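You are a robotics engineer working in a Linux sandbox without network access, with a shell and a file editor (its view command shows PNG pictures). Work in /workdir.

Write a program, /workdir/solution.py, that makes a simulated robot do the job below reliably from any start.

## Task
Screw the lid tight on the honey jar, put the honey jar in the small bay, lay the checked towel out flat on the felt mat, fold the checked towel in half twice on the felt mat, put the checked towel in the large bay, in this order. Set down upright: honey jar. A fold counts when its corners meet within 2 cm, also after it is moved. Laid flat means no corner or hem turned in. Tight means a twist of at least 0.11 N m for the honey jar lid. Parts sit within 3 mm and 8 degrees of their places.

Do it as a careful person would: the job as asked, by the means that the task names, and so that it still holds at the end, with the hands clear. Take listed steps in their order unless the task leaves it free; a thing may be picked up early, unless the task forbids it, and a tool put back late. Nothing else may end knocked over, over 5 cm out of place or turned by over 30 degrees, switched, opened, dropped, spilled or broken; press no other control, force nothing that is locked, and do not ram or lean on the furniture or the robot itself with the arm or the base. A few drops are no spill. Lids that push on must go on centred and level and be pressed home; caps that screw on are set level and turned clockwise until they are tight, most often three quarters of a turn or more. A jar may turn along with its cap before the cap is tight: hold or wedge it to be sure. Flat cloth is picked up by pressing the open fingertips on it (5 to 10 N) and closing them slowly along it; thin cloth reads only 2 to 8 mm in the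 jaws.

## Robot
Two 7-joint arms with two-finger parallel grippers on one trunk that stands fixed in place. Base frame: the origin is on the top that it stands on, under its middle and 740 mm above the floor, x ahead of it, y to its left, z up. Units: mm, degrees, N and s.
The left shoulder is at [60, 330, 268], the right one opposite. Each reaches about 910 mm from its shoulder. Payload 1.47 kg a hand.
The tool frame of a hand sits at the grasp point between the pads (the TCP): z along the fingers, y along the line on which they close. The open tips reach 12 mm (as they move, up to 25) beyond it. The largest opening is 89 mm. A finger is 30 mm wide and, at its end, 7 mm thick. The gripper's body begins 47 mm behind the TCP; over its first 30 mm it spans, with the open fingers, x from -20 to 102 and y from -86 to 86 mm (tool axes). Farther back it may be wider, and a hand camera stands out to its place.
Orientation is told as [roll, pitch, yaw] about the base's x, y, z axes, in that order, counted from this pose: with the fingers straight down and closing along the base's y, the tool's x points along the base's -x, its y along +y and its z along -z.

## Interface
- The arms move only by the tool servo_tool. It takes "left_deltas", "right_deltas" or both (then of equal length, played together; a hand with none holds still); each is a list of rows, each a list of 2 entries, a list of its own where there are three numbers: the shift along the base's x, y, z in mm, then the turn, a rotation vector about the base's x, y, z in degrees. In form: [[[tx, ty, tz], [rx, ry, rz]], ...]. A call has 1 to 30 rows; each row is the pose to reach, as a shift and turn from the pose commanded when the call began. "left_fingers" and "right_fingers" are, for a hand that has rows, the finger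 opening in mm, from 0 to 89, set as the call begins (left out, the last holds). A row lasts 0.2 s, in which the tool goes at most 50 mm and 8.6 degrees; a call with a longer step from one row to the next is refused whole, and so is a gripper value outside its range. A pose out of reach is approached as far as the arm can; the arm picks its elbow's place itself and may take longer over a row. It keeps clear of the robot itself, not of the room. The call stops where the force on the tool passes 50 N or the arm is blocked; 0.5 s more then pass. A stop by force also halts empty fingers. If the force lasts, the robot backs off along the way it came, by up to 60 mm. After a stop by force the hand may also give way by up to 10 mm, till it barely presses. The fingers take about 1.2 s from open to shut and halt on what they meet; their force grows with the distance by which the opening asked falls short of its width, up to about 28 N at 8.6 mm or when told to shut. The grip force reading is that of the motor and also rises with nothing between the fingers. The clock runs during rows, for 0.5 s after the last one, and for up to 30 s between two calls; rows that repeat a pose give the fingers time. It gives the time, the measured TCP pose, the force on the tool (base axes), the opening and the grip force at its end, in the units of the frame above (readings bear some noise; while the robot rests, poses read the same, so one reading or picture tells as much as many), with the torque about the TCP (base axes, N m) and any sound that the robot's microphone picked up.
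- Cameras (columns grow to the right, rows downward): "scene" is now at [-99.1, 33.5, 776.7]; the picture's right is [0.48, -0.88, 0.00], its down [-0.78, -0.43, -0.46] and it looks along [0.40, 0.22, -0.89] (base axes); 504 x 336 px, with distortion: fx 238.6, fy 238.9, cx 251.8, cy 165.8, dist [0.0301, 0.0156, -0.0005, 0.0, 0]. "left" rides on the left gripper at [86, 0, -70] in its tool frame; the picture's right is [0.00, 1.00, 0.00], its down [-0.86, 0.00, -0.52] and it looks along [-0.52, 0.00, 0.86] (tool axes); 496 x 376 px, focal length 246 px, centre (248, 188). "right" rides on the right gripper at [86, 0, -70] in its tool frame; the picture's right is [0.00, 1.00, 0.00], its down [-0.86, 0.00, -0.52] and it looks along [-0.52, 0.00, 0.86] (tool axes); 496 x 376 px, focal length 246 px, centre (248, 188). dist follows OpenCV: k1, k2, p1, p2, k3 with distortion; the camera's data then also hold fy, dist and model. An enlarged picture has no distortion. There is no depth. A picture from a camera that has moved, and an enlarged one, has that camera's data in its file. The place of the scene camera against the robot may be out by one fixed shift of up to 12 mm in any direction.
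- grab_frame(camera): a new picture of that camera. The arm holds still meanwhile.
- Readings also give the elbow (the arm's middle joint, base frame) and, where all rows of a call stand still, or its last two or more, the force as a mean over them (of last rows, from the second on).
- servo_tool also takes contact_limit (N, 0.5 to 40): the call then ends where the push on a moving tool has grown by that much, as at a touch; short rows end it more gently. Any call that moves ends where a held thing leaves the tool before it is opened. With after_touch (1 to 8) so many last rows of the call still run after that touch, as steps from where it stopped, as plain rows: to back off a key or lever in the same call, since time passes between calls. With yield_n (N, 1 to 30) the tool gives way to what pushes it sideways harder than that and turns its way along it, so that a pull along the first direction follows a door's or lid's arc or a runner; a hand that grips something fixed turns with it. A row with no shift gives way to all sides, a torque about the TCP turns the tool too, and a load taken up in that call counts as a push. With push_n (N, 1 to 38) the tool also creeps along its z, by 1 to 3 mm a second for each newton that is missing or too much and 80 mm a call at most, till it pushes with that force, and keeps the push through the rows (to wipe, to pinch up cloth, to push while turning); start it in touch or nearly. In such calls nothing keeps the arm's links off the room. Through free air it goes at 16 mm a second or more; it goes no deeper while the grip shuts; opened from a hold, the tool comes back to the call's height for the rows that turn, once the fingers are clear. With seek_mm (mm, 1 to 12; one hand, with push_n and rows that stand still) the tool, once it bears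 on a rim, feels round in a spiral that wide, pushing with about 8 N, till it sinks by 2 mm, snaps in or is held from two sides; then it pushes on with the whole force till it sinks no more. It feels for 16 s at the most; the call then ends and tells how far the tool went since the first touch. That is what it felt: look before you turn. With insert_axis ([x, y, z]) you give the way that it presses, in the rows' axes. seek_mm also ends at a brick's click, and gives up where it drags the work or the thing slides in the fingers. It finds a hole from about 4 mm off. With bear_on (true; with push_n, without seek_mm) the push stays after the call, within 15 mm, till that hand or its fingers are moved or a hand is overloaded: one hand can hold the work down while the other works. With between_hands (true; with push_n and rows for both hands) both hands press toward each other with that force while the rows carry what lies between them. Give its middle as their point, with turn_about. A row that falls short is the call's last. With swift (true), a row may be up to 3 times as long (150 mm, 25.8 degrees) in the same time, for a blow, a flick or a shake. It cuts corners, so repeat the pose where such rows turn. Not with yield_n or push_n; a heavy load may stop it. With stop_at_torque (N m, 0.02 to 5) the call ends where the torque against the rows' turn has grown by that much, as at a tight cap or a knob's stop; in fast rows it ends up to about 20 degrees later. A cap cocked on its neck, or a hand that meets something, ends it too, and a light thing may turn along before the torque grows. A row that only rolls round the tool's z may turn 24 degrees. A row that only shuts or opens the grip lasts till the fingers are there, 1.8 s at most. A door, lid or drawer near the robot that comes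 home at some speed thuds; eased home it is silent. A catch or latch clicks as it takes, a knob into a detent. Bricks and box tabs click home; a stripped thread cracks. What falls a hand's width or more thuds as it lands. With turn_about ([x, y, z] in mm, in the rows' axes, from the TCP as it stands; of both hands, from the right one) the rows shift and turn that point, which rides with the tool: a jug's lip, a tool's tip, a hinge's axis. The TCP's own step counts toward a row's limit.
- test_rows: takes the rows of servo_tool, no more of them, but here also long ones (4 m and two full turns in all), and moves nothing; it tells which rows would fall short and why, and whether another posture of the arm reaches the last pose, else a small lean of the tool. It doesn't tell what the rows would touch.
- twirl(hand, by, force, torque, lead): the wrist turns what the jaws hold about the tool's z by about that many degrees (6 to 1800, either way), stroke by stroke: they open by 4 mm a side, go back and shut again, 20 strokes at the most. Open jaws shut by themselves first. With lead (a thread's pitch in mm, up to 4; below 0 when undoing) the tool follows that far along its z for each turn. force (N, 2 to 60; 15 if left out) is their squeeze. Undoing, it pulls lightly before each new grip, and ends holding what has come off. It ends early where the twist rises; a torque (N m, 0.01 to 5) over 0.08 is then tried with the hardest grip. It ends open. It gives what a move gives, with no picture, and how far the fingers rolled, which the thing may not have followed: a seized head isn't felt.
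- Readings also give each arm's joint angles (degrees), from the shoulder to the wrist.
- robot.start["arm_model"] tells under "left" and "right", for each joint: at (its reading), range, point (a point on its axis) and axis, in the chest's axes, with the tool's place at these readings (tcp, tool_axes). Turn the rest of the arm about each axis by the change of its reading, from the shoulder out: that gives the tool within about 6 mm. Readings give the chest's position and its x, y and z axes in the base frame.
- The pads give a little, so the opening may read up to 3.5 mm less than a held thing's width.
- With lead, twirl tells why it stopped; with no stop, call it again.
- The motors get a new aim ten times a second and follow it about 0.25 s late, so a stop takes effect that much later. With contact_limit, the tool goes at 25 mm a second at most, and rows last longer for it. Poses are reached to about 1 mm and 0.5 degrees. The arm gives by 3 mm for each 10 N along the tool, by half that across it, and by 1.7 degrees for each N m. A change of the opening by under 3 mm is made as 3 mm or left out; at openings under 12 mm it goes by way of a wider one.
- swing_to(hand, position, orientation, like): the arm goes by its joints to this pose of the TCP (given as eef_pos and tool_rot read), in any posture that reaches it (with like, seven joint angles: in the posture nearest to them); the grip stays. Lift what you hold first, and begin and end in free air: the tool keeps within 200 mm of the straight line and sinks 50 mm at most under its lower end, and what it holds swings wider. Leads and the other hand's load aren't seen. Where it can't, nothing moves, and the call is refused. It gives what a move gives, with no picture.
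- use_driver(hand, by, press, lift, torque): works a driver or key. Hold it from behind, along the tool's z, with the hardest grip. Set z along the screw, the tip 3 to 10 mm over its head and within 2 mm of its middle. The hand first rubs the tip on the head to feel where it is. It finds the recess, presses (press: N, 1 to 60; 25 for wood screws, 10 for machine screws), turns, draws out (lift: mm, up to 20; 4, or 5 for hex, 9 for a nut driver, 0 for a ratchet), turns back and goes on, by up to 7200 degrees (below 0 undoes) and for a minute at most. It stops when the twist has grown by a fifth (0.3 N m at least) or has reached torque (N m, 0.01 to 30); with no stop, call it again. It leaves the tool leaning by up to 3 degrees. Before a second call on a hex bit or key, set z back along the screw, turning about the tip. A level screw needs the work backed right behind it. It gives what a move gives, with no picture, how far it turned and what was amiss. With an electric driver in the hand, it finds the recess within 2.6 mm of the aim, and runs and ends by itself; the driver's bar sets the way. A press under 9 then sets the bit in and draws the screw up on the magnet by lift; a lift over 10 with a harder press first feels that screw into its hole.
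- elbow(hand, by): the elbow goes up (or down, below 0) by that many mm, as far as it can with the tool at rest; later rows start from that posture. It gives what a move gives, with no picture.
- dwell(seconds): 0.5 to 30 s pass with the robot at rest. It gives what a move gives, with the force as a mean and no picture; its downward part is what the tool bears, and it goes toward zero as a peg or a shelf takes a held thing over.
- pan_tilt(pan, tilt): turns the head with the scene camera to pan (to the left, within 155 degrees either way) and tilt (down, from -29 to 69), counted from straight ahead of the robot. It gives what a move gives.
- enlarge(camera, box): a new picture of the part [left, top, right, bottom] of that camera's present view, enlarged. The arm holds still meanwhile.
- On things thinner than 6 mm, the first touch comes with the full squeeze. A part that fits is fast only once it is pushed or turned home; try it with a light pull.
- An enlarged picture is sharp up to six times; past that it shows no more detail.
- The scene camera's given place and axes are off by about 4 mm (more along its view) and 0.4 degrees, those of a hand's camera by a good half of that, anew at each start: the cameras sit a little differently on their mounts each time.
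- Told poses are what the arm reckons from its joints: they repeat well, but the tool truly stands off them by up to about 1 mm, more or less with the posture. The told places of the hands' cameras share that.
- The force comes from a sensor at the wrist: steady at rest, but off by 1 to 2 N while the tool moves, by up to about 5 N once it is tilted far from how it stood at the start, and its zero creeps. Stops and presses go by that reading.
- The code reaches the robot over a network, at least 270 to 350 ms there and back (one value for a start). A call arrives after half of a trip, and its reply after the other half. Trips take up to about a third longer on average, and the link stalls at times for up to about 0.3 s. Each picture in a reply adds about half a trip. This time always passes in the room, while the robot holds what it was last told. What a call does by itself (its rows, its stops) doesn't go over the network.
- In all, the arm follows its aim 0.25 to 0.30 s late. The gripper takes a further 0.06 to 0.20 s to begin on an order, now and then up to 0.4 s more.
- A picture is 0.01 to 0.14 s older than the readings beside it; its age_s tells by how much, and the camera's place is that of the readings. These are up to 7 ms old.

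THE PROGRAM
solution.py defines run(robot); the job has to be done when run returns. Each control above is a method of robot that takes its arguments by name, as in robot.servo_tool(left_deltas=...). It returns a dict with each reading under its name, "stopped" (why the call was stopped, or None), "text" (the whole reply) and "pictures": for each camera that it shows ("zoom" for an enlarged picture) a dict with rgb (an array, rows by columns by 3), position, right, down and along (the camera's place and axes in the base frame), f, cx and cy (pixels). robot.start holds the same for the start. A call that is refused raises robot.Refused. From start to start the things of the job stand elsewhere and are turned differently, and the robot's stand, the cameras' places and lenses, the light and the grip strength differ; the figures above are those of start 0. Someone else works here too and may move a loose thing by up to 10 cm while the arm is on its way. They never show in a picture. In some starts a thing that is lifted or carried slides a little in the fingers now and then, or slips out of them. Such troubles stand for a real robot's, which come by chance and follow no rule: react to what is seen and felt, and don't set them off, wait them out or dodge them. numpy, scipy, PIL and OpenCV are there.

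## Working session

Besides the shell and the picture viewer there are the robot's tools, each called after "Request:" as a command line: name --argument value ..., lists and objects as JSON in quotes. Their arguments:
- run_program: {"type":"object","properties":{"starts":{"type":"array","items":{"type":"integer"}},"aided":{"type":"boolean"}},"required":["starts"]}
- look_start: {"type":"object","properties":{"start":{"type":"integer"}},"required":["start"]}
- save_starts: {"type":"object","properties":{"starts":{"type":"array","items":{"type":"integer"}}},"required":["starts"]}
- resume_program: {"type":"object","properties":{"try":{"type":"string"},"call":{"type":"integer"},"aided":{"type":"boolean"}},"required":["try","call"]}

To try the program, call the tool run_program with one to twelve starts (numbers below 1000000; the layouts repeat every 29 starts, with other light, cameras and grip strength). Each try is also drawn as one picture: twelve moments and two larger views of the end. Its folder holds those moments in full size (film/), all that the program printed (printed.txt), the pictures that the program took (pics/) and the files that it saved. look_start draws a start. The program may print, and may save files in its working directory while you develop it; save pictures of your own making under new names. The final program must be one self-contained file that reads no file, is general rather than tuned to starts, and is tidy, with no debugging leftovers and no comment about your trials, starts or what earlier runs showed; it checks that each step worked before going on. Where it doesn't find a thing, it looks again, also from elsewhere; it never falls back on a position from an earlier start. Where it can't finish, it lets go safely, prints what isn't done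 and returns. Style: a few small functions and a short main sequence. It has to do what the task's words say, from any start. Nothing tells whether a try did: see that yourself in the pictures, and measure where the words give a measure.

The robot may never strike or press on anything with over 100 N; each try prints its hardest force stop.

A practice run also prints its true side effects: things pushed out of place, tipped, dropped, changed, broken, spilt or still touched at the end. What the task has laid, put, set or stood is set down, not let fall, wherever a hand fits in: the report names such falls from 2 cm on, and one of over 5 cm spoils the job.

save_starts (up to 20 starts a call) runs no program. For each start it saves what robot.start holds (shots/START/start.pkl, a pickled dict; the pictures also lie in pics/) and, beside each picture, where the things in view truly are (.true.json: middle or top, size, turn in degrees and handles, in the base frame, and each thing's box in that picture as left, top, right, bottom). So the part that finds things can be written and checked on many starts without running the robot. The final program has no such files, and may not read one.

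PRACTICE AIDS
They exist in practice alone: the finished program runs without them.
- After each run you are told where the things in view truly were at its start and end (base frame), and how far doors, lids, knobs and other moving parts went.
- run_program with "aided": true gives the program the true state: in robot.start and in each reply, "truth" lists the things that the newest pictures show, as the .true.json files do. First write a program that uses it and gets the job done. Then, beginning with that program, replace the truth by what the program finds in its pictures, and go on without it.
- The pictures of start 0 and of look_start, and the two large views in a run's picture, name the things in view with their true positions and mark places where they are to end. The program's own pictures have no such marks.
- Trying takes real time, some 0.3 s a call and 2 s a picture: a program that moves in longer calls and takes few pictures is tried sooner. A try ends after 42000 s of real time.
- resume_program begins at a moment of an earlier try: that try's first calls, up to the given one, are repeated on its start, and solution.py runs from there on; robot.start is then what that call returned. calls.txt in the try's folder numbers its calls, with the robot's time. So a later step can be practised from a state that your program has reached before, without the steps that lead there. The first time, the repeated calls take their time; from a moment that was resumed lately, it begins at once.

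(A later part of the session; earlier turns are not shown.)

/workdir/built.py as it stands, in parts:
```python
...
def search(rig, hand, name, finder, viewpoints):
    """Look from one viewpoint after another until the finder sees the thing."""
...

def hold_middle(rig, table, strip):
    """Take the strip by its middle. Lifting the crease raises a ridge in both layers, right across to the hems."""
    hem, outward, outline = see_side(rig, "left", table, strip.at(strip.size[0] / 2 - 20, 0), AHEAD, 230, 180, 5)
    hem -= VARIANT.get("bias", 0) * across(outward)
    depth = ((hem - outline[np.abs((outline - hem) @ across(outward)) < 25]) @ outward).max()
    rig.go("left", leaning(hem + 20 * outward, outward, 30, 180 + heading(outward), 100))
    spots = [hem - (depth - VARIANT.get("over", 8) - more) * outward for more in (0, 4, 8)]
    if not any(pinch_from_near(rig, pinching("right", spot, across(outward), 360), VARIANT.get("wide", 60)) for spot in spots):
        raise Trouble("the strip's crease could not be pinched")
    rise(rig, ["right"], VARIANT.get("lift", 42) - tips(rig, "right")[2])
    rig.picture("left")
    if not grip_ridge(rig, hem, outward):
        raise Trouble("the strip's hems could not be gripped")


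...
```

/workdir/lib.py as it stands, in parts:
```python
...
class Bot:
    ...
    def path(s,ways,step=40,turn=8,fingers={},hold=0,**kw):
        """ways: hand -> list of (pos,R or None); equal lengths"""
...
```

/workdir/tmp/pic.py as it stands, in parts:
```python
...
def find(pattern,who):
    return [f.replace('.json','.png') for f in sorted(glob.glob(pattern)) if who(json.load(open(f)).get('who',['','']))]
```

View /workdir/tmp/m.png

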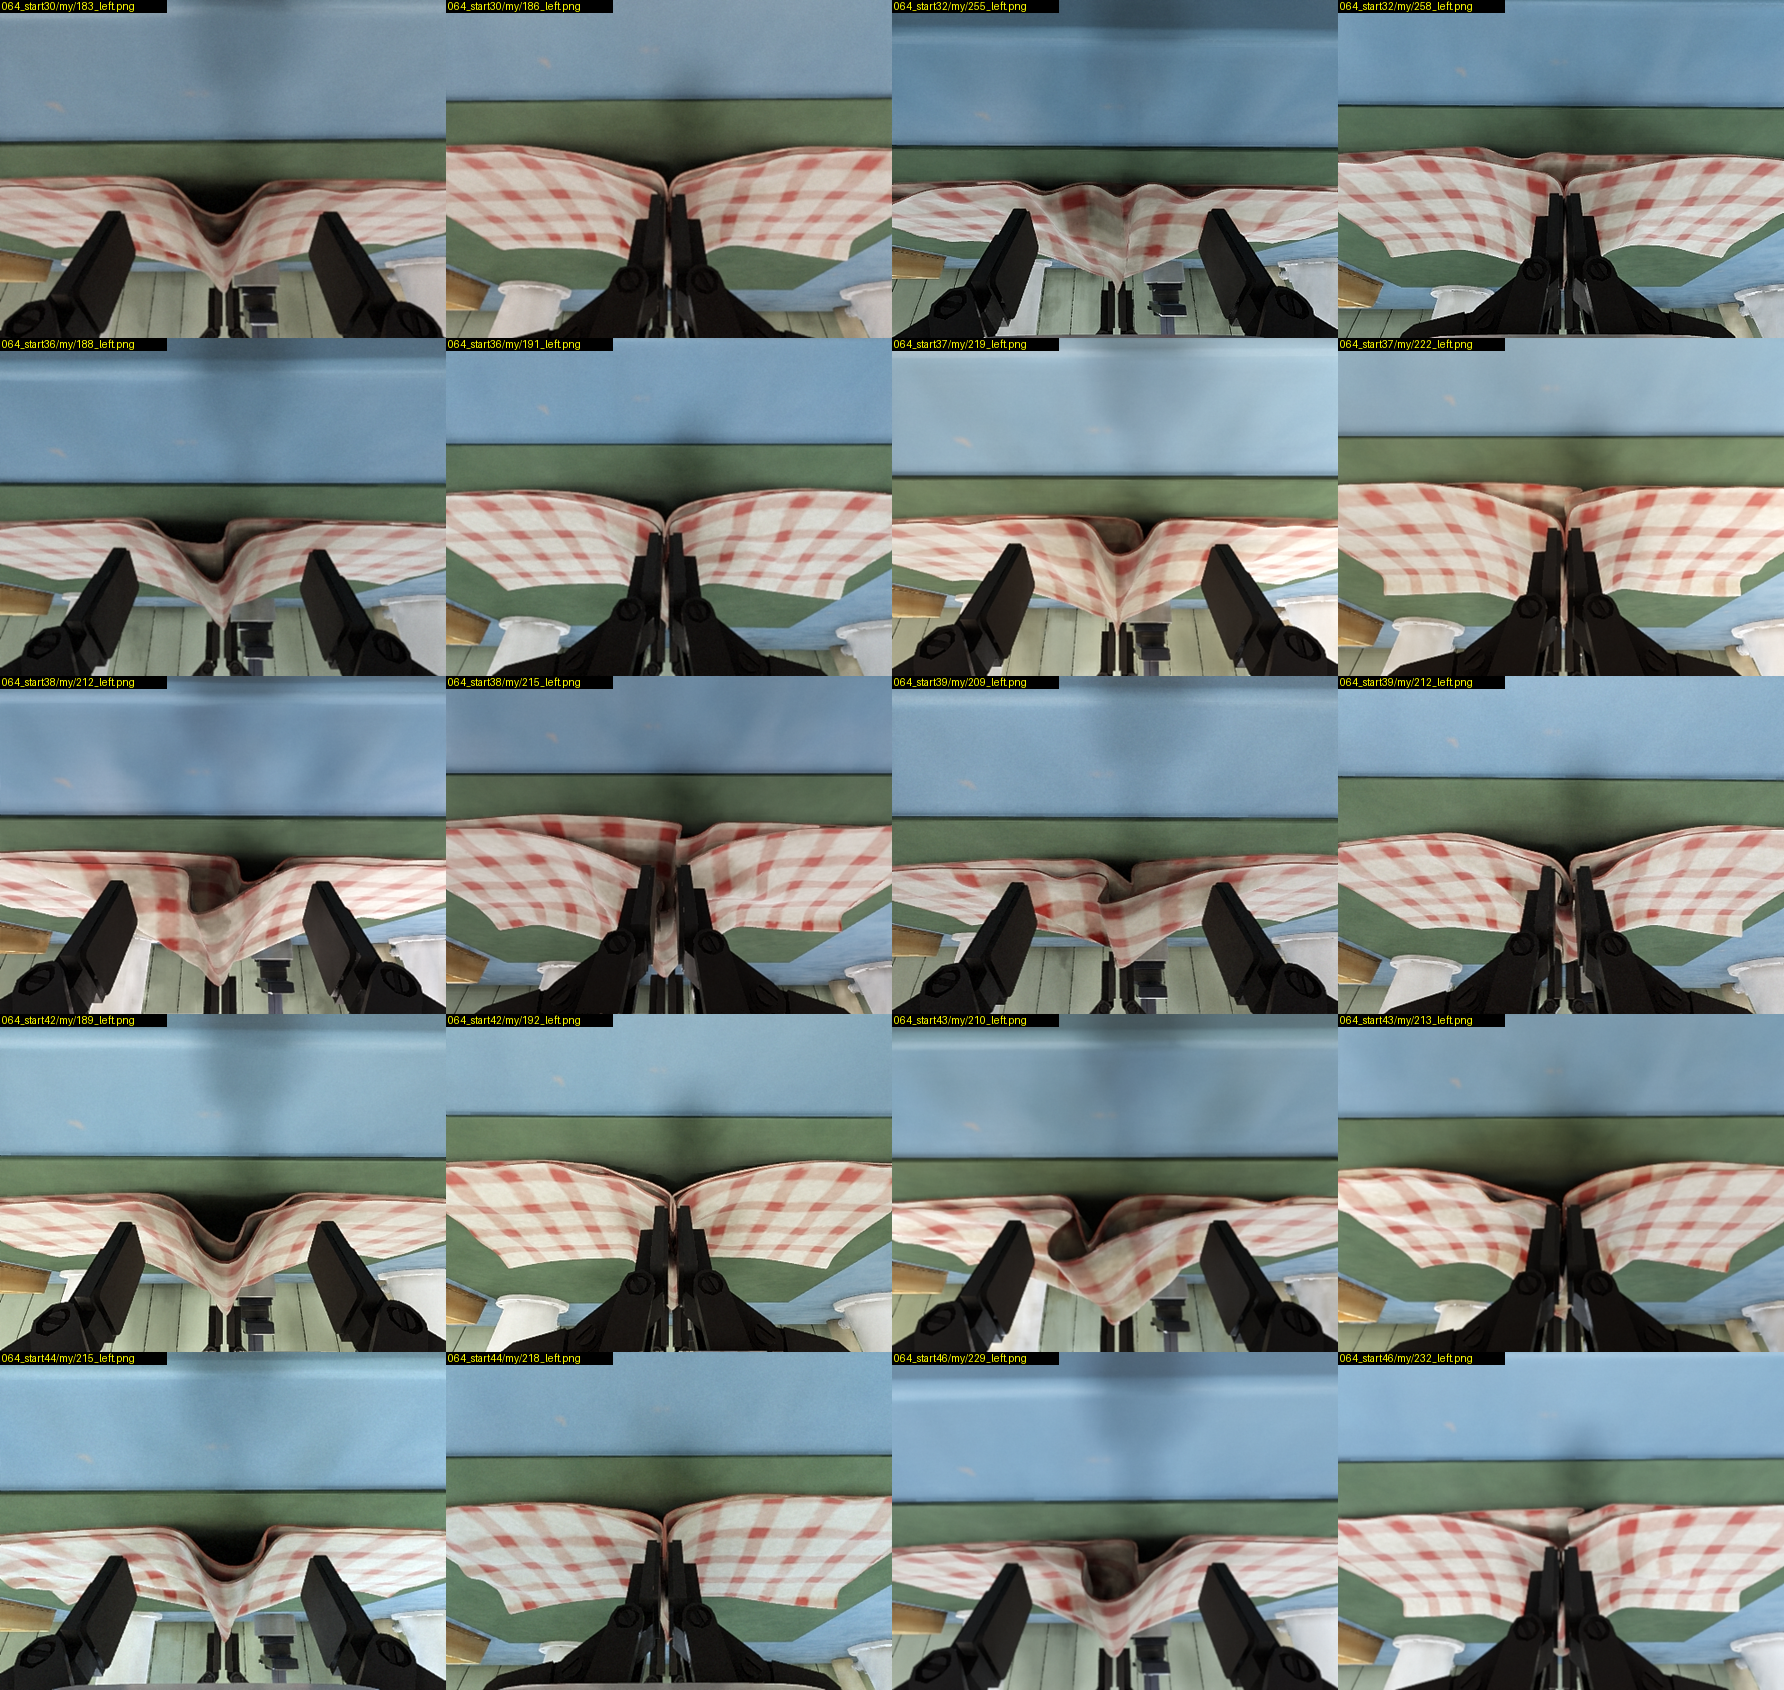

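```bash
cd /workdir; cat > tmp/f2.py <<'E'
import sys,re,json,numpy as np,glob
run=sys.argv[1]
for d in sorted(glob.glob(f'/workdir/runs/{run}_start*')):
    calls=[];C=None
    for l in open(d+'/log.txt'):
        if l.startswith('#'):calls.append(dict(h=l,C=C,w={}))
        elif '* checked towel' in l:C=calls[-1]['C']=np.array(json.loads(l.split('checked towel')[1].split(' open')[0]));calls[-1]['top']=l.split('top=')[1].strip()
        elif re.match(r' +[lr] \[',l):calls[-1]['w'][l.split()[0]]=(re.search(r'w=([\d.]+)',l)[1],re.search(r'\[([^]]*)\]',l)[1])
        elif l.startswith('>>> first'):calls[-1]['first']=1
    i=[k for k,c in enumerate(calls) if 'first' in c]
    if not i:continue
    C0=calls[i[0]]['C'];order=sorted(range(4),key=lambda k:(-(C0[k,1]>C0[:,1].mean()).astype(int),-C0[k,2]))
    print('==',d.split('start')[-1],'order: left top, left low, right top, right low',C0[order][:,:2].tolist())
    for c in calls[i[0]:i[0]+36]:
        if any(k in c['h'] for k in('nip<','rise<hold','left_fingers=0','shift_pair','check_size')) or 'fold_across<' in c['h'] and 'top' in c:
            X=c['C'][order];print('  ',c['h'].split()[0],c['h'].split()[4][:10],'dx',(X[:,0]-X[:,0].mean()).round().astype(int),'dy',(X-C0[order])[:,1] if X[0,1]-X[2,1]>100 else X[:,1]-X[:,1].min(),'z',X[:,2],{k:v[0] for k,v in c['w'].items()},c.get('top',''))
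E
python3 tmp/f2.py 064 | grep -v "rise<nip" | cut -c1-150 | awk '/^==/{n=0} n++<11' | head -90
```

```text
== 30 order: left top, left low, right top, right low [[449, 299], [448, 298], [448, -158], [447, -160]]
   #178 nip<pinch dx [ 2  2 -3 -1] dy [-6 -2  9  5] z [6 4 6 4] {'r': '7.1'} 28
   #180 rise<hold_ dx [ 2  2 -2 -1] dy [-13  -8  15  10] z [6 4 6 4] {'r': '2.5'} 57
   #184 grip_ridge dx [ 1  1  2 -3] dy [-21 -15  29  15] z [6 4 5 4] {'l': '3.1'} 57
   #187 fold_acros dx [ 0  0  2 -2] dy [-27 -20  37  24] z [6 4 5 4] {'r': '2.5'} 61
   #188 shift_pair dx [ 0 -4  6 -2] dy [5 7 0 2] z [23 10 28 12] {'l': '2.8', 'r': '2.5'} 253
   #189 shift_pair dx [ 0 -4  8 -5] dy [10 17  0  9] z [13  4 16  4] {'l': '2.8', 'r': '2.5'} 241
   #190 fold_acros dx [ 1 -4  7 -5] dy [10 17  0  9] z [12  4 16  4] {} 241
   #191 fold_acros dx [ 4 -8  4 -1] dy [24  7  0  3] z [4 4 6 5] {'l': '2.8', 'r': '2.5'} 154
   #192 fold_acros dx [ 4 -9  7 -1] dy [21  4 11  0] z [4 4 7 5] {'l': '2.8', 'r': '2.5'} 59
   #193 fold_acros dx [  2 -10  10  -2] dy [15  1 16  0] z [4 4 6 5] {'l': '2.8', 'r': '2.5'} 35
== 32 order: left top, left low, right top, right low [[499, 347], [496, 347], [499, -106], [499, -109]]
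   #250 nip<pinch dx [ 4  2 -4 -2] dy [-4 -4  7  6] z [14 12  6  4] {'r': '2.6'} 20
   #252 rise<hold_ dx [ 3  2 -2 -2] dy [-11 -11  13  11] z [14 12  6  4] {'r': '2.6'} 63
   #256 grip_ridge dx [ 4  0  0 -4] dy [-12 -10  18  12] z [12 12  4  4] {'l': '2.0'} 63
   #276 nip<pinch dx [-14 -28  42   0] dy [71  0 64 21] z [ 4  4 11  4] {'l': '10.9'} 82
== 36 order: left top, left low, right top, right low [[448, 297], [445, 298], [446, -155], [447, -161]]
   #183 nip<pinch dx [ 2  2 -4 -2] dy [-6 -5  6  5] z [ 6  4 12  4] {'r': '3.5'} 24
   #185 rise<hold_ dx [ 0  0 -1  1] dy [-15 -14  11  11] z [ 6  4 12  4] {'r': '3.5'} 60
   #189 grip_ridge dx [ 0 -2  3 -2] dy [-24 -20  25  14] z [ 5  4 11  4] {'l': '3.5'} 60
   #192 fold_acros dx [ 0 -2  4 -2] dy [-30 -25  33  21] z [ 5  4 11  4] {'r': '3.5'} 63
   #193 shift_pair dx [ 6 -6  6 -6] dy [12  6  0  4] z [26 11 31 11] {'l': '3.5', 'r': '3.5'} 254
   #194 shift_pair dx [  8  -8  10 -10] dy [14 14  0 11] z [17  4 22  4] {'l': '3.5', 'r': '3.5'} 244
   #195 fold_acros dx [  8  -8  10 -10] dy [17 13  0 10] z [17  4 22  4] {} 244
   #196 fold_acros dx [ 9 -9  5 -5] dy [27  6  4  0] z [ 4  4 27  4] {'l': '3.5', 'r': '3.5'} 154
   #197 fold_acros dx [  4 -10   8  -2] dy [24  7 17  0] z [ 4  4 15  4] {'l': '3.5', 'r': '3.5'} 61
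   #198 fold_acros dx [  4 -11  10  -3] dy [17  3 20  0] z [ 4  4 14  6] {'l': '3.5', 'r': '3.5'} 37
== 37 order: left top, left low, right top, right low [[448, 300], [445, 296], [450, -154], [447, -158]]
   #214 nip<pinch dx [ 2  2  0 -2] dy [-5 -3  6  6] z [9 4 5 4] {'r': '2.9'} 19
   #216 rise<hold_ dx [ 0  0  0 -2] dy [-14 -12  13  13] z [9 4 5 4] {'r': '2.9'} 64
   #220 grip_ridge dx [-1 -2  3 -1] dy [-17 -12  25  20] z [9 4 4 4] {'l': '3.2'} 64
   #238 nip<pinch dx [-16 -15  30   2] dy [71  0 64 12] z [4 4 5 4] {'l': '3.2'} 82
== 38 order: left top, left low, right top, right low [[497, 349], [497, 346], [499, -103], [496, -110]]
   #207 nip<pinch dx [-1  2  0 -2] dy [-5 -3  8  5] z [10 10  7  4] {'r': '7.1'} 25
   #209 rise<hold_ dx [-1  2  1 -1] dy [-16 -15  19  14] z [14 14  7  4] {'r': '2.1'} 73
   #213 grip_ridge dx [ 0  0  2 -2] dy [-20 -11  27  19] z [9 9 6 4] {'l': '11.1'} 73
   #233 nip<pinch dx [-26 -35  34  26] dy [96 40 95  0] z [4 4 4 4] {'l': '5.2'} 76
== 39 order: left top, left low, right top, right low [[446, 295], [442, 300], [444, -155], [447, -158]]
   #204 nip<pinch dx [-5 -6  4  8] dy [-10  -9  12   5] z [ 6  4 13  4] {'r': '3.8'} 25
   #206 rise<hold_ dx [ -9 -10   7  11] dy [-19 -17  17   9] z [ 6  4 13  4] {'r': '3.2'} 60
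   #210 grip_ridge dx [-11 -12  11  11] dy [-20 -18  30  13] z [ 6  4 13  4] {'l': '10.9'} 59
   #213 fold_acros dx [-12 -12  13  11] dy [-30 -29  43  22] z [ 6  4 12  4] {'r': '3.2'} 57
   #214 shift_pair dx [ 12 -14  43 -42] dy [52 68 30  0] z [22  4 38  4] {'l': '10.9', 'r': '3.2'} 248
   #215 shift_pair dx [ 19  -6  35 -47] dy [ 0 36  5  7] z [13  4 32  4] {'l': '10.9', 'r': '3.2'} 238
   #216 fold_acros dx [ 16 -12  50 -53] dy [28 59  0 30] z [13  4 29  4] {} 238
   #217 fold_acros dx [ 18  -8  40 -48] dy [ 6 27  8  0] z [6 4 4 4] {'l': '10.9', 'r': '3.2'} 149
   #218 fold_acros dx [ 18  -4  32 -45] dy [11 28 24  0] z [11  4  4  4] {'l': '10.9', 'r': '3.2'} 64
   #219 fold_acros dx [ 25  -3  43 -65] dy [59 36 44  0] z [14  4  4  4] {'l': '10.9', 'r': '3.2'} 52
== 42 order: left top, left low, right top, right low [[446, 296], [444, 295], [446, -157], [446, -160]]
   #184 nip<pinch dx [ 2  3 -3 -2] dy [-5 -4  8  7] z [7 4 9 4] {'r': '3.5'} 24
   #186 rise<hold_ dx [0 0 0 0] dy [-16 -15  15  14] z [7 4 9 4] {'r': '3.3'} 68
   #190 grip_ridge dx [ 0 -2  2  0] dy [-36 -31  39  33] z [7 4 8 4] {'l': '4.4'} 68
   #193 fold_acros dx [ 0 -2  2  0] dy [-42 -38  45  40] z [7 4 8 4] {'r': '3.3'} 71
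   #194 shift_pair dx [-1 -5  6 -1] dy [21 18  0 18] z [30 22 31 21] {'l': '4.4', 'r': '3.3'} 254
   #195 shift_pair dx [ 0 -4  6 -1] dy [22 20  0 19] z [19 11 19 10] {'l': '4.4', 'r': '3.3'} 243
   #196 fold_acros dx [ 0 -5  6 -2] dy [22 18  0 18] z [19 11 21  9] {} 243
   #197 fold_acros dx [ 5 -6  2  0] dy [38  7  0  2] z [ 4  4 12  5] {'l': '4.4', 'r': '3.3'} 155
   #198 fold_acros dx [ 2 -6  2  0] dy [23  6  4  0] z [ 4  4 11  5] {'l': '4.4', 'r': '3.5'} 65
   #199 fold_acros dx [ 1 -5  4  0] dy [16  3 10  0] z [ 4  4 11  4] {'l': '4.0', 'r': '3.5'} 40
== 43 order: left top, left low, right top, right low [[499, 353], [497, 350], [499, -100], [498, -107]]
   #205 nip<pinch dx [-1 -2  2  1] dy [-13  -5  10  10] z [7 5 7 6] {'r': '3.6'} 35
   #207 rise<hold_ dx [-3 -5  5  4] dy [-32 -21  19  17] z [6 5 7 6] {'r': '3.1'} 73
   #211 grip_ridge dx [-2 -4  6  0] dy [-44 -32  31  20] z [7 6 7 6] {'l': '3.1'} 73
   #214 fold_acros dx [-1 -2  4 -2] dy [-50 -39  41  28] z [7 6 8 6] {'r': '3.1'} 74
   #215 shift_pair dx [ -3   7   9 -13] dy [53 55 18  0] z [26 25 28  4] {'l': '3.1', 'r': '3.1'} 249
   #216 shift_pair dx [ -4   6   8 -10] dy [26 28  0 21] z [15 14 18  4] {'l': '3.1', 'r': '3.1'} 239
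   #217 fold_acros dx [ -5   7   9 -10] dy [25 25  0 22] z [15 14 18  4] {} 239
   #218 fold_acros dx [ -2   4  10 -12] dy [73 47  0 46] z [7 4 1 4] {'l': '3.1', 'r': '3.1'} 152
   #219 fold_acros dx [-8  2 16 -8] dy [17  7  0  4] z [4 4 7 4] {'l': '3.1', 'r': '3.1'} 66
   #220 fold_acros dx [-10   5  14  -8] dy [30 26 26  0] z [4 4 5 4] {'l': '3.1', 'r': '3.6'} 42
== 44 order: left top, left low, right top, right low [[498, 356], [498, 351], [500, -99], [498, -105]]
   #210 nip<pinch dx [-2  0  2  0] dy [-9 -5  9  7] z [7 4 8 4] {'r': '7.2'} 27
   #212 rise<hold_ dx [-6 -4  6  4] dy [-22 -14  14  12] z [8 4 8 4] {'r': '3.2'} 60
   #216 grip_ridge dx [-3 -8  9  3] dy [-36 -24  36  28] z [6 4 7 4] {'l': '4.0'} 60
   #219 fold_acros dx [-4 -9  9  3] dy [-44 -31  45  37] z [6 4 8 4] {'r': '3.2'} 65
   #220 shift_pair dx [  5 -12   9  -1] dy [19 10  0  0] z [34 24 36 19] {'l': '4.0', 'r': '3.2'} 258
   #221 shift_pair dx [  5 -13   9  -1] dy [15  9  0  0] z [23 14 25  8] {'l': '4.0', 'r': '3.2'} 248
   #222 fold_acros dx [  5 -13   9  -1] dy [15 10  0  0] z [23 14 25  8] {} 248
   #223 fold_acros dx [  8 -10   4  -2] dy [58 21  3  0] z [4 4 5 4] {'l': '4.0', 'r': '3.2'} 159
   #224 fold_acros dx [  2 -13   8   2] dy [38  8  8  0] z [4 4 6 4] {'l': '4.0', 'r': '3.2'} 65
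   #225 fold_acros dx [ -1 -13  11   3] dy [16  3 15  0] z [4 8 8 8] {'l': '4.0', 'r': '3.2'} 39
== 46 order: left top, left low, right top, right low [[452, 299], [449, 300], [448, -157], [447, -156]]
   #224 nip<pinch dx [-2 -4  2  4] dy [-8 -8 10  7] z [8 4 7 4] {'r': '5.3'} 29
   #226 rise<hold_ dx [-7 -7  7  8] dy [-17 -15  19  14] z [8 4 7 4] {'r': '2.8'} 68
   #230 grip_ridge dx [ -2 -13  11   3] dy [-31 -17  35  19] z [8 4 7 4] {'l': '2.8'} 68
   #250 nip<pinch dx [  0 -31  11  20] dy [184   0 203  86] z [ 4 13  4  4] {'l': '8.7'} 87
== 47 order: left top, left low, right top, right low [[497, 347], [496, 347], [496, -106], [494, -109]]
   #286 nip<pinch dx [-2  0  2  0] dy [-12  -5   8   8] z [7 8 5 4] {'r': '4.8'} 30
   #288 rise<hold_ dx [-4 -2  4  3] dy [-29 -18  17  17] z [6 8 5 4] {'r': '3.6'} 76
   #292 grip_ridge dx [-5 -5  9  2] dy [-33 -20  35  25] z [6 9 4 4] {'l': '4.3'} 77
```

```bash
cd /workdir; python3 - <<'E'
import sys;sys.path.insert(0,'tmp')
from pic import *
import os
ims=[]
for s in (30,32,36,37,38,39,42,43,44,46):
    a=find(f'runs/064_start{s}/my/*_left.json',lambda w:w[0]=='hold_middle')[0]
    im=cv2.imread(a)[110:290,128:368];im=cv2.resize(im,None,fx=1.9,fy=1.9,interpolation=cv2.INTER_CUBIC);cv2.putText(im,str(s),(5,20),0,0.7,(0,255,255),2);ims.append(im)
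ims+=[ims[0]*0]*2
cv2.imwrite('tmp/m.png',np.vstack([np.hstack(ims[i:i+4]) for i in(0,4,8)]))
E
```

```text
(no output)
```

View /workdir/tmp/m.png

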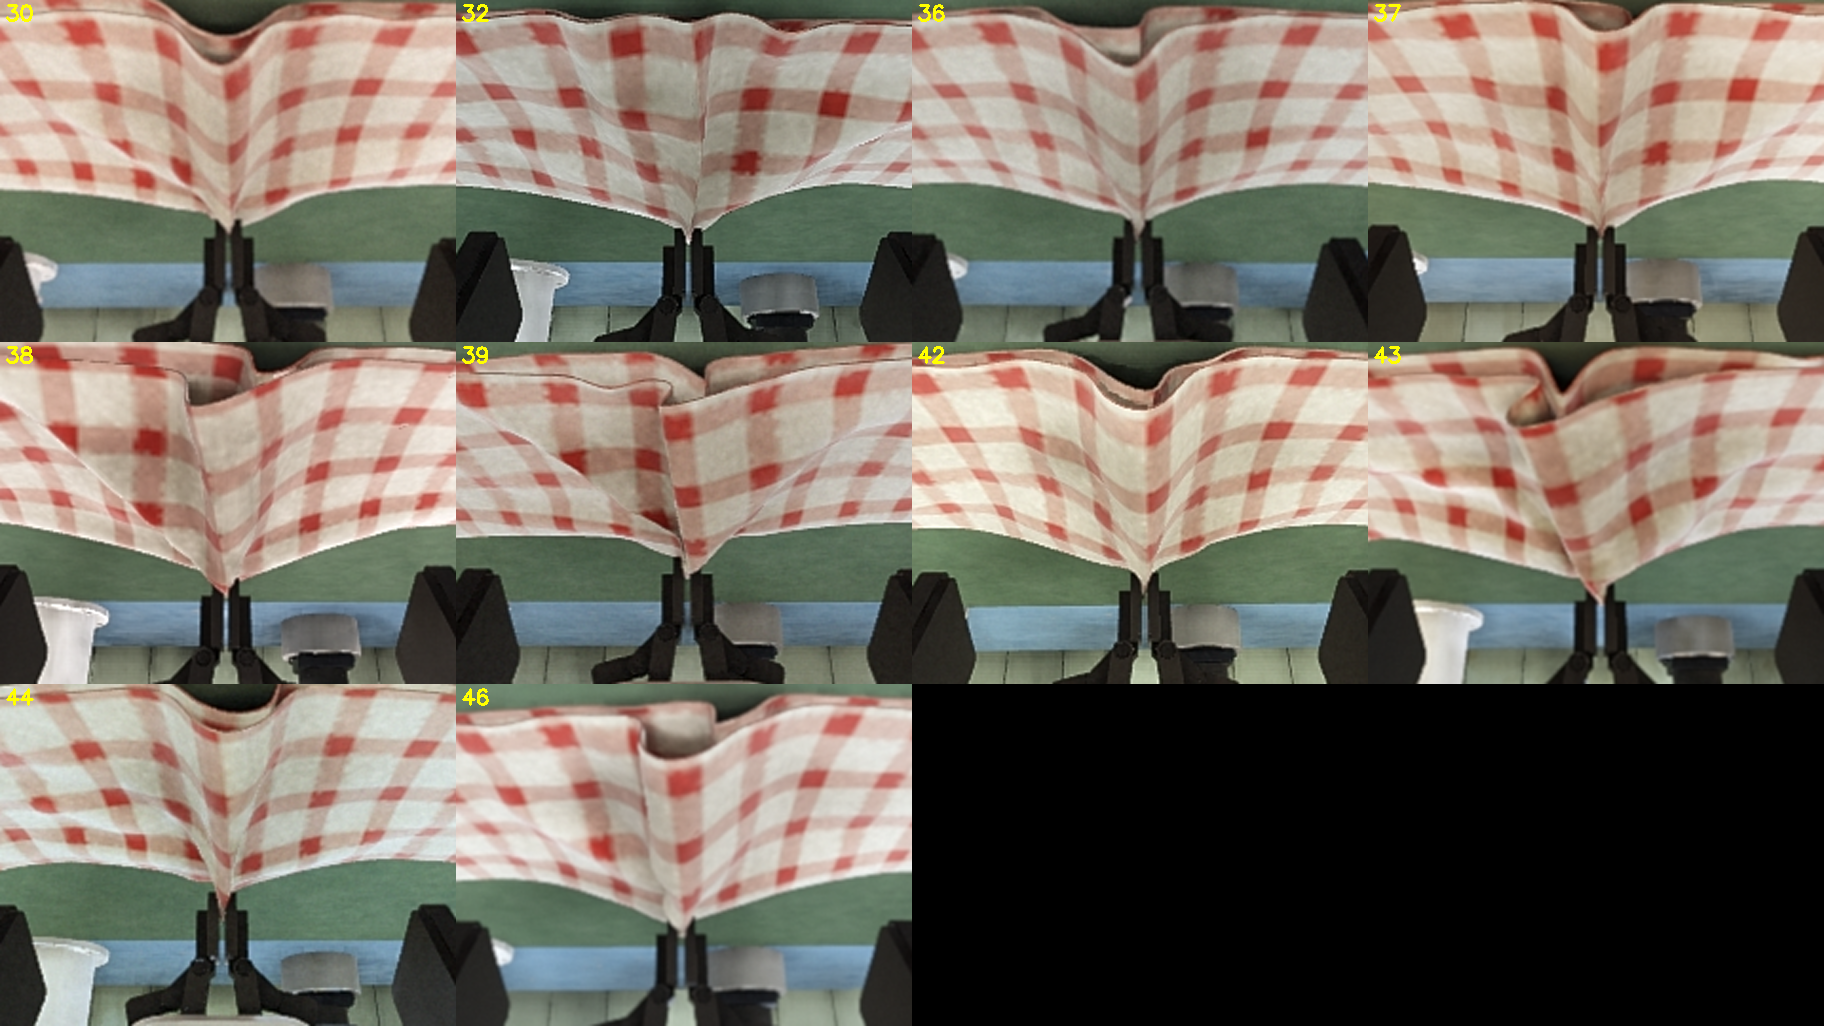

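```bash
cd /workdir; ls; wc -l src/*.py; cat src/a_motion.py src/c_moves.py
```

```text
__pycache__
built.py
dev.py
kin.py
lib.py
mont.py
pics
runs
shots
solution.py
src
start0
tmp
vis.py
  235 src/a_motion.py
  249 src/b_vision.py
   62 src/c_moves.py
  198 src/d_jar.py
  167 src/e_cloth.py
  150 src/f_towel.py
  161 src/g_fold.py
   41 src/h_main.py
 1263 total
"""Close the honey jar, stow it, then spread, fold and stow the checked towel."""
import cv2
import numpy as np
from scipy.spatial.transform import Rotation

HANDS = ("left", "right")
OTHER = {"left": "right", "right": "left"}
SIDE = {"left": 1, "right": -1}
SHOULDER = {hand: np.array([60.0, 330.0 * SIDE[hand], 268.0]) for hand in HANDS}
UPPER_ARM, FOREARM, WRIST_OFFSET, HAND_LENGTH = 297.6, 351.0, 76.0, 247.0
FINGER_REACH, FINGER_HALF_WIDTH = 24.5, 15.0
FINGERS_DOWN = np.diag([-1.0, 1.0, -1.0])
AHEAD, LEFTWARD = np.eye(2)
OPEN = 89
PEDESTALS = [(SHOULDER[hand][:2], 67, 0, 340) for hand in HANDS] + [(np.array([15.0, 0.0]), 85, 0, 340)]
FINGER_IN_VIEW = np.array([[0, 376], [0, 325], [55, 305], [118, 216], [158, 216], [170, 275], [145, 376]])
FINGER_END_IN_VIEW = np.array([[102, 270], [126, 233], [139.5, 233], [145.5, 236], [155, 275]])

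LID_WIDTH, LID_HEIGHT, LID_ON_JAR, JAR_HEIGHT = 49.0, 12.0, 65.5, 62.0
TOWEL_SIZE = (325.0, 452.0)
LAYER = 1.5
MAT_SIZE, MAT_TOP = (410.0, 550.0), 3.0
TRAY_SIZE, TRAY_HEIGHT, TRAY_FLOOR = (400.0, 244.0), 40.0, 6.0
TRAY_DIVIDER, SMALL_BAY, LARGE_BAY = 107.0, 152.0, -45.0


class Trouble(Exception):
    """A step did not work."""


# ---------------------------------------------------------------- poses
# A pose is [x, y, z, tilt about x, tilt about y, yaw]: the hand points down,
# turns by the yaw, and is then tilted by that rotation vector.

def unit(v):
    return np.asarray(v, float) / max(np.linalg.norm(v), 1e-9)


def heading(v):
    return np.degrees(np.arctan2(v[1], v[0]))


def direction(angle):
    return np.array([np.cos(np.radians(angle)), np.sin(np.radians(angle))])


def bearing(hand, point):
    return heading(np.asarray(point[:2]) - SHOULDER[hand][:2])


def radius(hand, point):
    return np.linalg.norm(np.asarray(point[:2]) - SHOULDER[hand][:2])


def rotation(pose):
    tilt = Rotation.from_rotvec([pose[3], pose[4], 0], degrees=True)
    return tilt * Rotation.from_euler("z", pose[5], degrees=True)


def tool_axes(pose):
    return rotation(pose).as_matrix() @ FINGERS_DOWN


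def as_pose(point, turn, about):
    """The pose for this rotation, with the yaw counted nearest to `about`."""
    up = turn.apply([0, 0, 1])
    tilt = Rotation.from_rotvec(unit(np.cross([0, 0, 1], up)) * np.arccos(np.clip(up[2], -1, 1)))
    yaw = heading((tilt.inv() * turn).apply([1, 0, 0]))
    return np.array([*point, *tilt.as_rotvec(degrees=True)[:2], about + (yaw - about + 180) % 360 - 180])


def swivel(pose, pivot, target, turn=(0, 0, 0)):
    """The pose turned about the pivot by a rotation vector, and shifted so that the pivot comes to the target."""
    spin = Rotation.from_rotvec(turn, degrees=True)
    return as_pose(target + spin.apply(pose[:3] - pivot), spin * rotation(pose), pose[5] + turn[2])


def placed(pose, xy=None, z=None):
    """The pose moved to another place or height, turned as before."""
    pose = np.array(pose, float)
    if xy is not None:
        pose[:2] = xy[:2]
    if z is not None:
        pose[2] = z
    return pose


def across(v):
    return np.array([-v[1], v[0]])


def yaw_along(line, about):
    """The yaw nearest to `about` at which the fingers close across the line."""
    return about + (heading(line) - about + 90) % 180 - 90


def reach(hand, point, yaw, axis=None, lean=0):
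    """A pose at the point, tilted about the axis no further from `lean` than the arm needs.

    The wrist must be neither too near the shoulder nor too far from it, and the
    elbow must stay ahead of the wall behind the robot.
    """
    out = np.append(direction(bearing(hand, point)), 0)
    axis = np.array([out[1], -out[0], 0]) if axis is None else np.append(axis[:2], 0)
    angles = np.arange(-60.0, 61.0)
    along = Rotation.from_rotvec(np.outer(angles, axis), degrees=True).apply([0, 0, -1])
    offset = out - (along @ out)[:, None] * along
    offset /= np.linalg.norm(offset, axis=1, keepdims=True)
    wrist = np.asarray(point) - HAND_LENGTH * along - WRIST_OFFSET * offset - SHOULDER[hand]
    span, level = np.linalg.norm(wrist, axis=1), np.hypot(wrist[:, 0], wrist[:, 1])
    bend = np.arccos(np.clip((UPPER_ARM**2 + span**2 - FOREARM**2) / (2 * UPPER_ARM * span), -1, 1))
    rise = np.arctan2(wrist[:, 2], level) + bend
    elbow_x = SHOULDER[hand][0] + UPPER_ARM * np.cos(rise) * wrist[:, 0] / np.maximum(level, 1)
    strain = np.maximum(0, 165 - span) + np.maximum(0, span - 620) + np.maximum(0, -55 - elbow_x)
    strain += np.maximum(0, 100 - wrist @ out)
    angle = angles[np.argmin(strain + 0.05 * np.abs(angles - lean))]
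    return np.array([*point, *(angle * axis[:2]), yaw], float)


def touching_point(pose):
    """Where on the finger ends, in the tool's axes, a hand in this pose bears on the table."""
    slant = np.clip(tool_axes(pose)[2, 0] / 0.3, -1, 1)
    return np.array([-0.6 * FINGER_HALF_WIDTH * slant, 0, FINGER_REACH])


def tip_offset(pose, point=None):
    """From the TCP to that point of the finger ends, taken at their lowest height."""
    axes = tool_axes(pose)
    offset = axes @ (touching_point(pose) if point is None else point)
    offset[2] = FINGER_REACH * axes[2, 2] - FINGER_HALF_WIDTH * abs(axes[2, 0])
    return offset


def tips_at(pose, xy, z, point=None):
    """The pose shifted so that the finger ends come to this place and height."""
    return np.append(np.append(xy, z) - tip_offset(pose, point), pose[3:])


def leaning(xy, toward, lean, yaw, z=MAT_TOP + LAYER):
    """The pose with the wrist leaning that way, in which the lower corners of the finger ends come to this place."""
    pose = np.array([0, 0, 0, *(lean * across(toward)), yaw], float)
    return tips_at(pose, xy, z, [-FINGER_HALF_WIDTH * np.sign(tool_axes(pose)[2, 0]), 0, FINGER_REACH])


# ---------------------------------------------------------------- the robot

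class Rig:
    """The robot with its latest readings, moved by absolute poses."""

    def __init__(self, robot):
        self.robot = robot
        self.state = dict(robot.start)
        self.taken = {}  # hand: the pose in which it took the jar or the lid
        self.pinched = {}  # hand: the point of its finger ends that holds the towel
        self.camera_shifts = {hand: [] for hand in HANDS}

    def call(self, name, **args):
        try:
            reply = getattr(self.robot, name)(**args)
        except self.robot.Refused as refusal:
            raise Trouble(f"{name} was refused: {refusal}")
        self.state.update(reply)
        return reply

    def read(self, hand, name):
        return np.array(self.state[f"{hand}_{name}"], float)

    def width(self, hand):
        return self.state[f"{hand}_gripper_width"]

    def pose(self, hand):
        point = self.read(hand, "eef_pos")
        wound = bearing(hand, point) + 180 + SIDE[hand] * self.read(hand, "joint angles")[6]
        return as_pose(point, Rotation.from_euler("xyz", self.read(hand, "tool_rot"), degrees=True), wound)

    def move(self, ways, fingers=None, step=45, turn=8, rest=0, may_stop=False, **options):
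        """Take each hand through its list of poses, in step with the other."""
        rows = {hand: [self.pose(hand)] for hand in ways}
        for goals in zip(*ways.values()):
            gaps = [goal - rows[hand][-1] for hand, goal in zip(ways, goals)]
            count = max(max(np.linalg.norm(g[:3]) / step, np.linalg.norm(g[3:]) / turn) for g in gaps)
            for hand, goal in zip(ways, goals):
                rows[hand] += list(np.linspace(rows[hand][-1], goal, int(count) + 2)[1:])
        for hand in ways:
            rows[hand] += rows[hand][-1:] * rest
        for first in range(0, len(next(iter(rows.values()))) - 1, 30):
            args = {f"{hand}_fingers": width for hand, width in (fingers or {}).items()}
            for hand in ways:
                base, *poses = rows[hand][first:first + 31]
                args[f"{hand}_deltas"] = [self.row(base, pose) for pose in poses]
            stopped = self.call("servo_tool", **args, **options)["stopped"]
            if stopped and not may_stop:
                raise Trouble(stopped)
            if stopped:
                return stopped
        return None

    @staticmethod
    def row(base, pose):
        turn = (rotation(pose) * rotation(base).inv()).as_rotvec(degrees=True)
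        return [(pose[:3] - base[:3]).tolist(), turn.tolist()]

    def go(self, hand, *poses, fingers=None, **options):
        return self.move({hand: poses}, None if fingers is None else {hand: fingers}, **options)

    def grip(self, hands, width, rows=1, **options):
        """Set the opening with the hands at rest."""
        for hand in hands:
            options[f"{hand}_deltas"] = [[[0, 0, 0], [0, 0, 0]]] * rows
            options[f"{hand}_fingers"] = width
        self.call("servo_tool", **options)

    def swing(self, hand, pose, like=None):
        """Go to the pose by the joints, ending with the elbow up unless told otherwise."""
        angle = bearing(hand, pose)
        like = like or [-SIDE[hand] * angle, 0, 0, 130, 0, 60, SIDE[hand] * (pose[5] - angle - 180)]
        reply = self.call("swing_to", hand=hand, position=pose[:3].tolist(), like=[float(a) for a in like],
                          orientation=rotation(pose).as_euler("xyz", degrees=True).tolist())
        if reply["stopped"]:
            raise Trouble(reply["stopped"])

    def picture(self, hand):
        """What the hand's camera sees, with the camera's place set right by the sight of the fingers."""
        picture = self.call("grab_frame", camera=hand)["pictures"][hand]
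        shifts = self.camera_shifts[hand]
        if self.width(hand) > OPEN - 1.5 and len(shifts) < 5:
            shifts.append(camera_shift(picture))
        error = np.median(shifts or [[0, 0, 0]], axis=0) @ np.array([picture[axis] for axis in ("right", "down", "along")])
        fingers = [FINGER_IN_VIEW, FINGER_IN_VIEW * [-1, 1] + [picture["rgb"].shape[1], 0]]
        return dict(picture, position=picture["position"] + error, fingers=fingers)

    def overview(self):
        """The table between the arms, as the head sees it."""
        self.call("pan_tilt", pan=0, tilt=60)
        return dict(self.call("enlarge", camera="scene", box=[156, 102, 348, 230])["pictures"]["zoom"], fingers=[])
# ---------------------------------------------------------------- getting about

CLEAR_HEIGHT = 140


def withdraw(rig, hand):
    """Draw the hand back along its fingers until it is above the things on the table."""
    pose = rig.pose(hand)
    back = -tool_axes(pose)[:, 2]
    if pose[2] < CLEAR_HEIGHT - 10:
        rig.go(hand, pose + np.append(back * (CLEAR_HEIGHT - pose[2]) / max(back[2], 0.7), [0, 0, 0]))


def travel(rig, hand, pose):
    """Bring the empty hand, wide open, to a pose above the table."""
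    withdraw(rig, hand)
    gap = pose - rig.pose(hand)
    if np.linalg.norm(gap[:3]) < 200 and np.linalg.norm(gap[3:]) < 50:
        rig.go(hand, pose, fingers=OPEN)
        return
    rig.swing(hand, pose)
    if rig.width(hand) < OPEN - 2:
        rig.grip([hand], OPEN)


def park(rig, hand):
    point = [340, 580 * SIDE[hand], 250]
    if np.linalg.norm(rig.pose(hand)[:3] - point) > 20:
        travel(rig, hand, reach(hand, point, bearing(hand, point) + 180))


def look(rig, hand, xy, z, yaw=None):
    travel(rig, hand, reach(hand, [*xy[:2], z], bearing(hand, xy) + 180 if yaw is None else yaw))
    return rig.picture(hand)


def search(rig, hand, name, finder, viewpoints):
    """Look from one viewpoint after another until the finder sees the thing."""
    for x, y, z, yaw in viewpoints:
        found = finder(look(rig, hand, (x, y), z, yaw))
        if found is not None:
            return found
    raise Trouble(f"the {name} was not found")


def lower(rig, hand, pose, force):
    """Go gently to the pose or to the first touch, and tell the height reached."""
    rig.go(hand, pose, contact_limit=force, may_stop=True)
    return rig.pose(hand)[2]


def survey(rig):
    """Find the mat and the tray."""
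    park(rig, "right")
    mat = search(rig, "left", "felt mat", find_mat,
                 [(440, 160, 430, 180), (400, 60, 430, 180), (460, 260, 430, 180), (330, 0, 430, 130)])
    return Table(mat, locate_tray(rig, mat.at(10, 425)))


def locate_tray(rig, near):
    shifts = [(120, 0, 400, 180), (160, -60, 430, 180), (60, 60, 400, 230), (100, -150, 430, 150)]
    return search(rig, "left", "tray", find_tray, np.add(shifts, [*near, 0, 0]))
```

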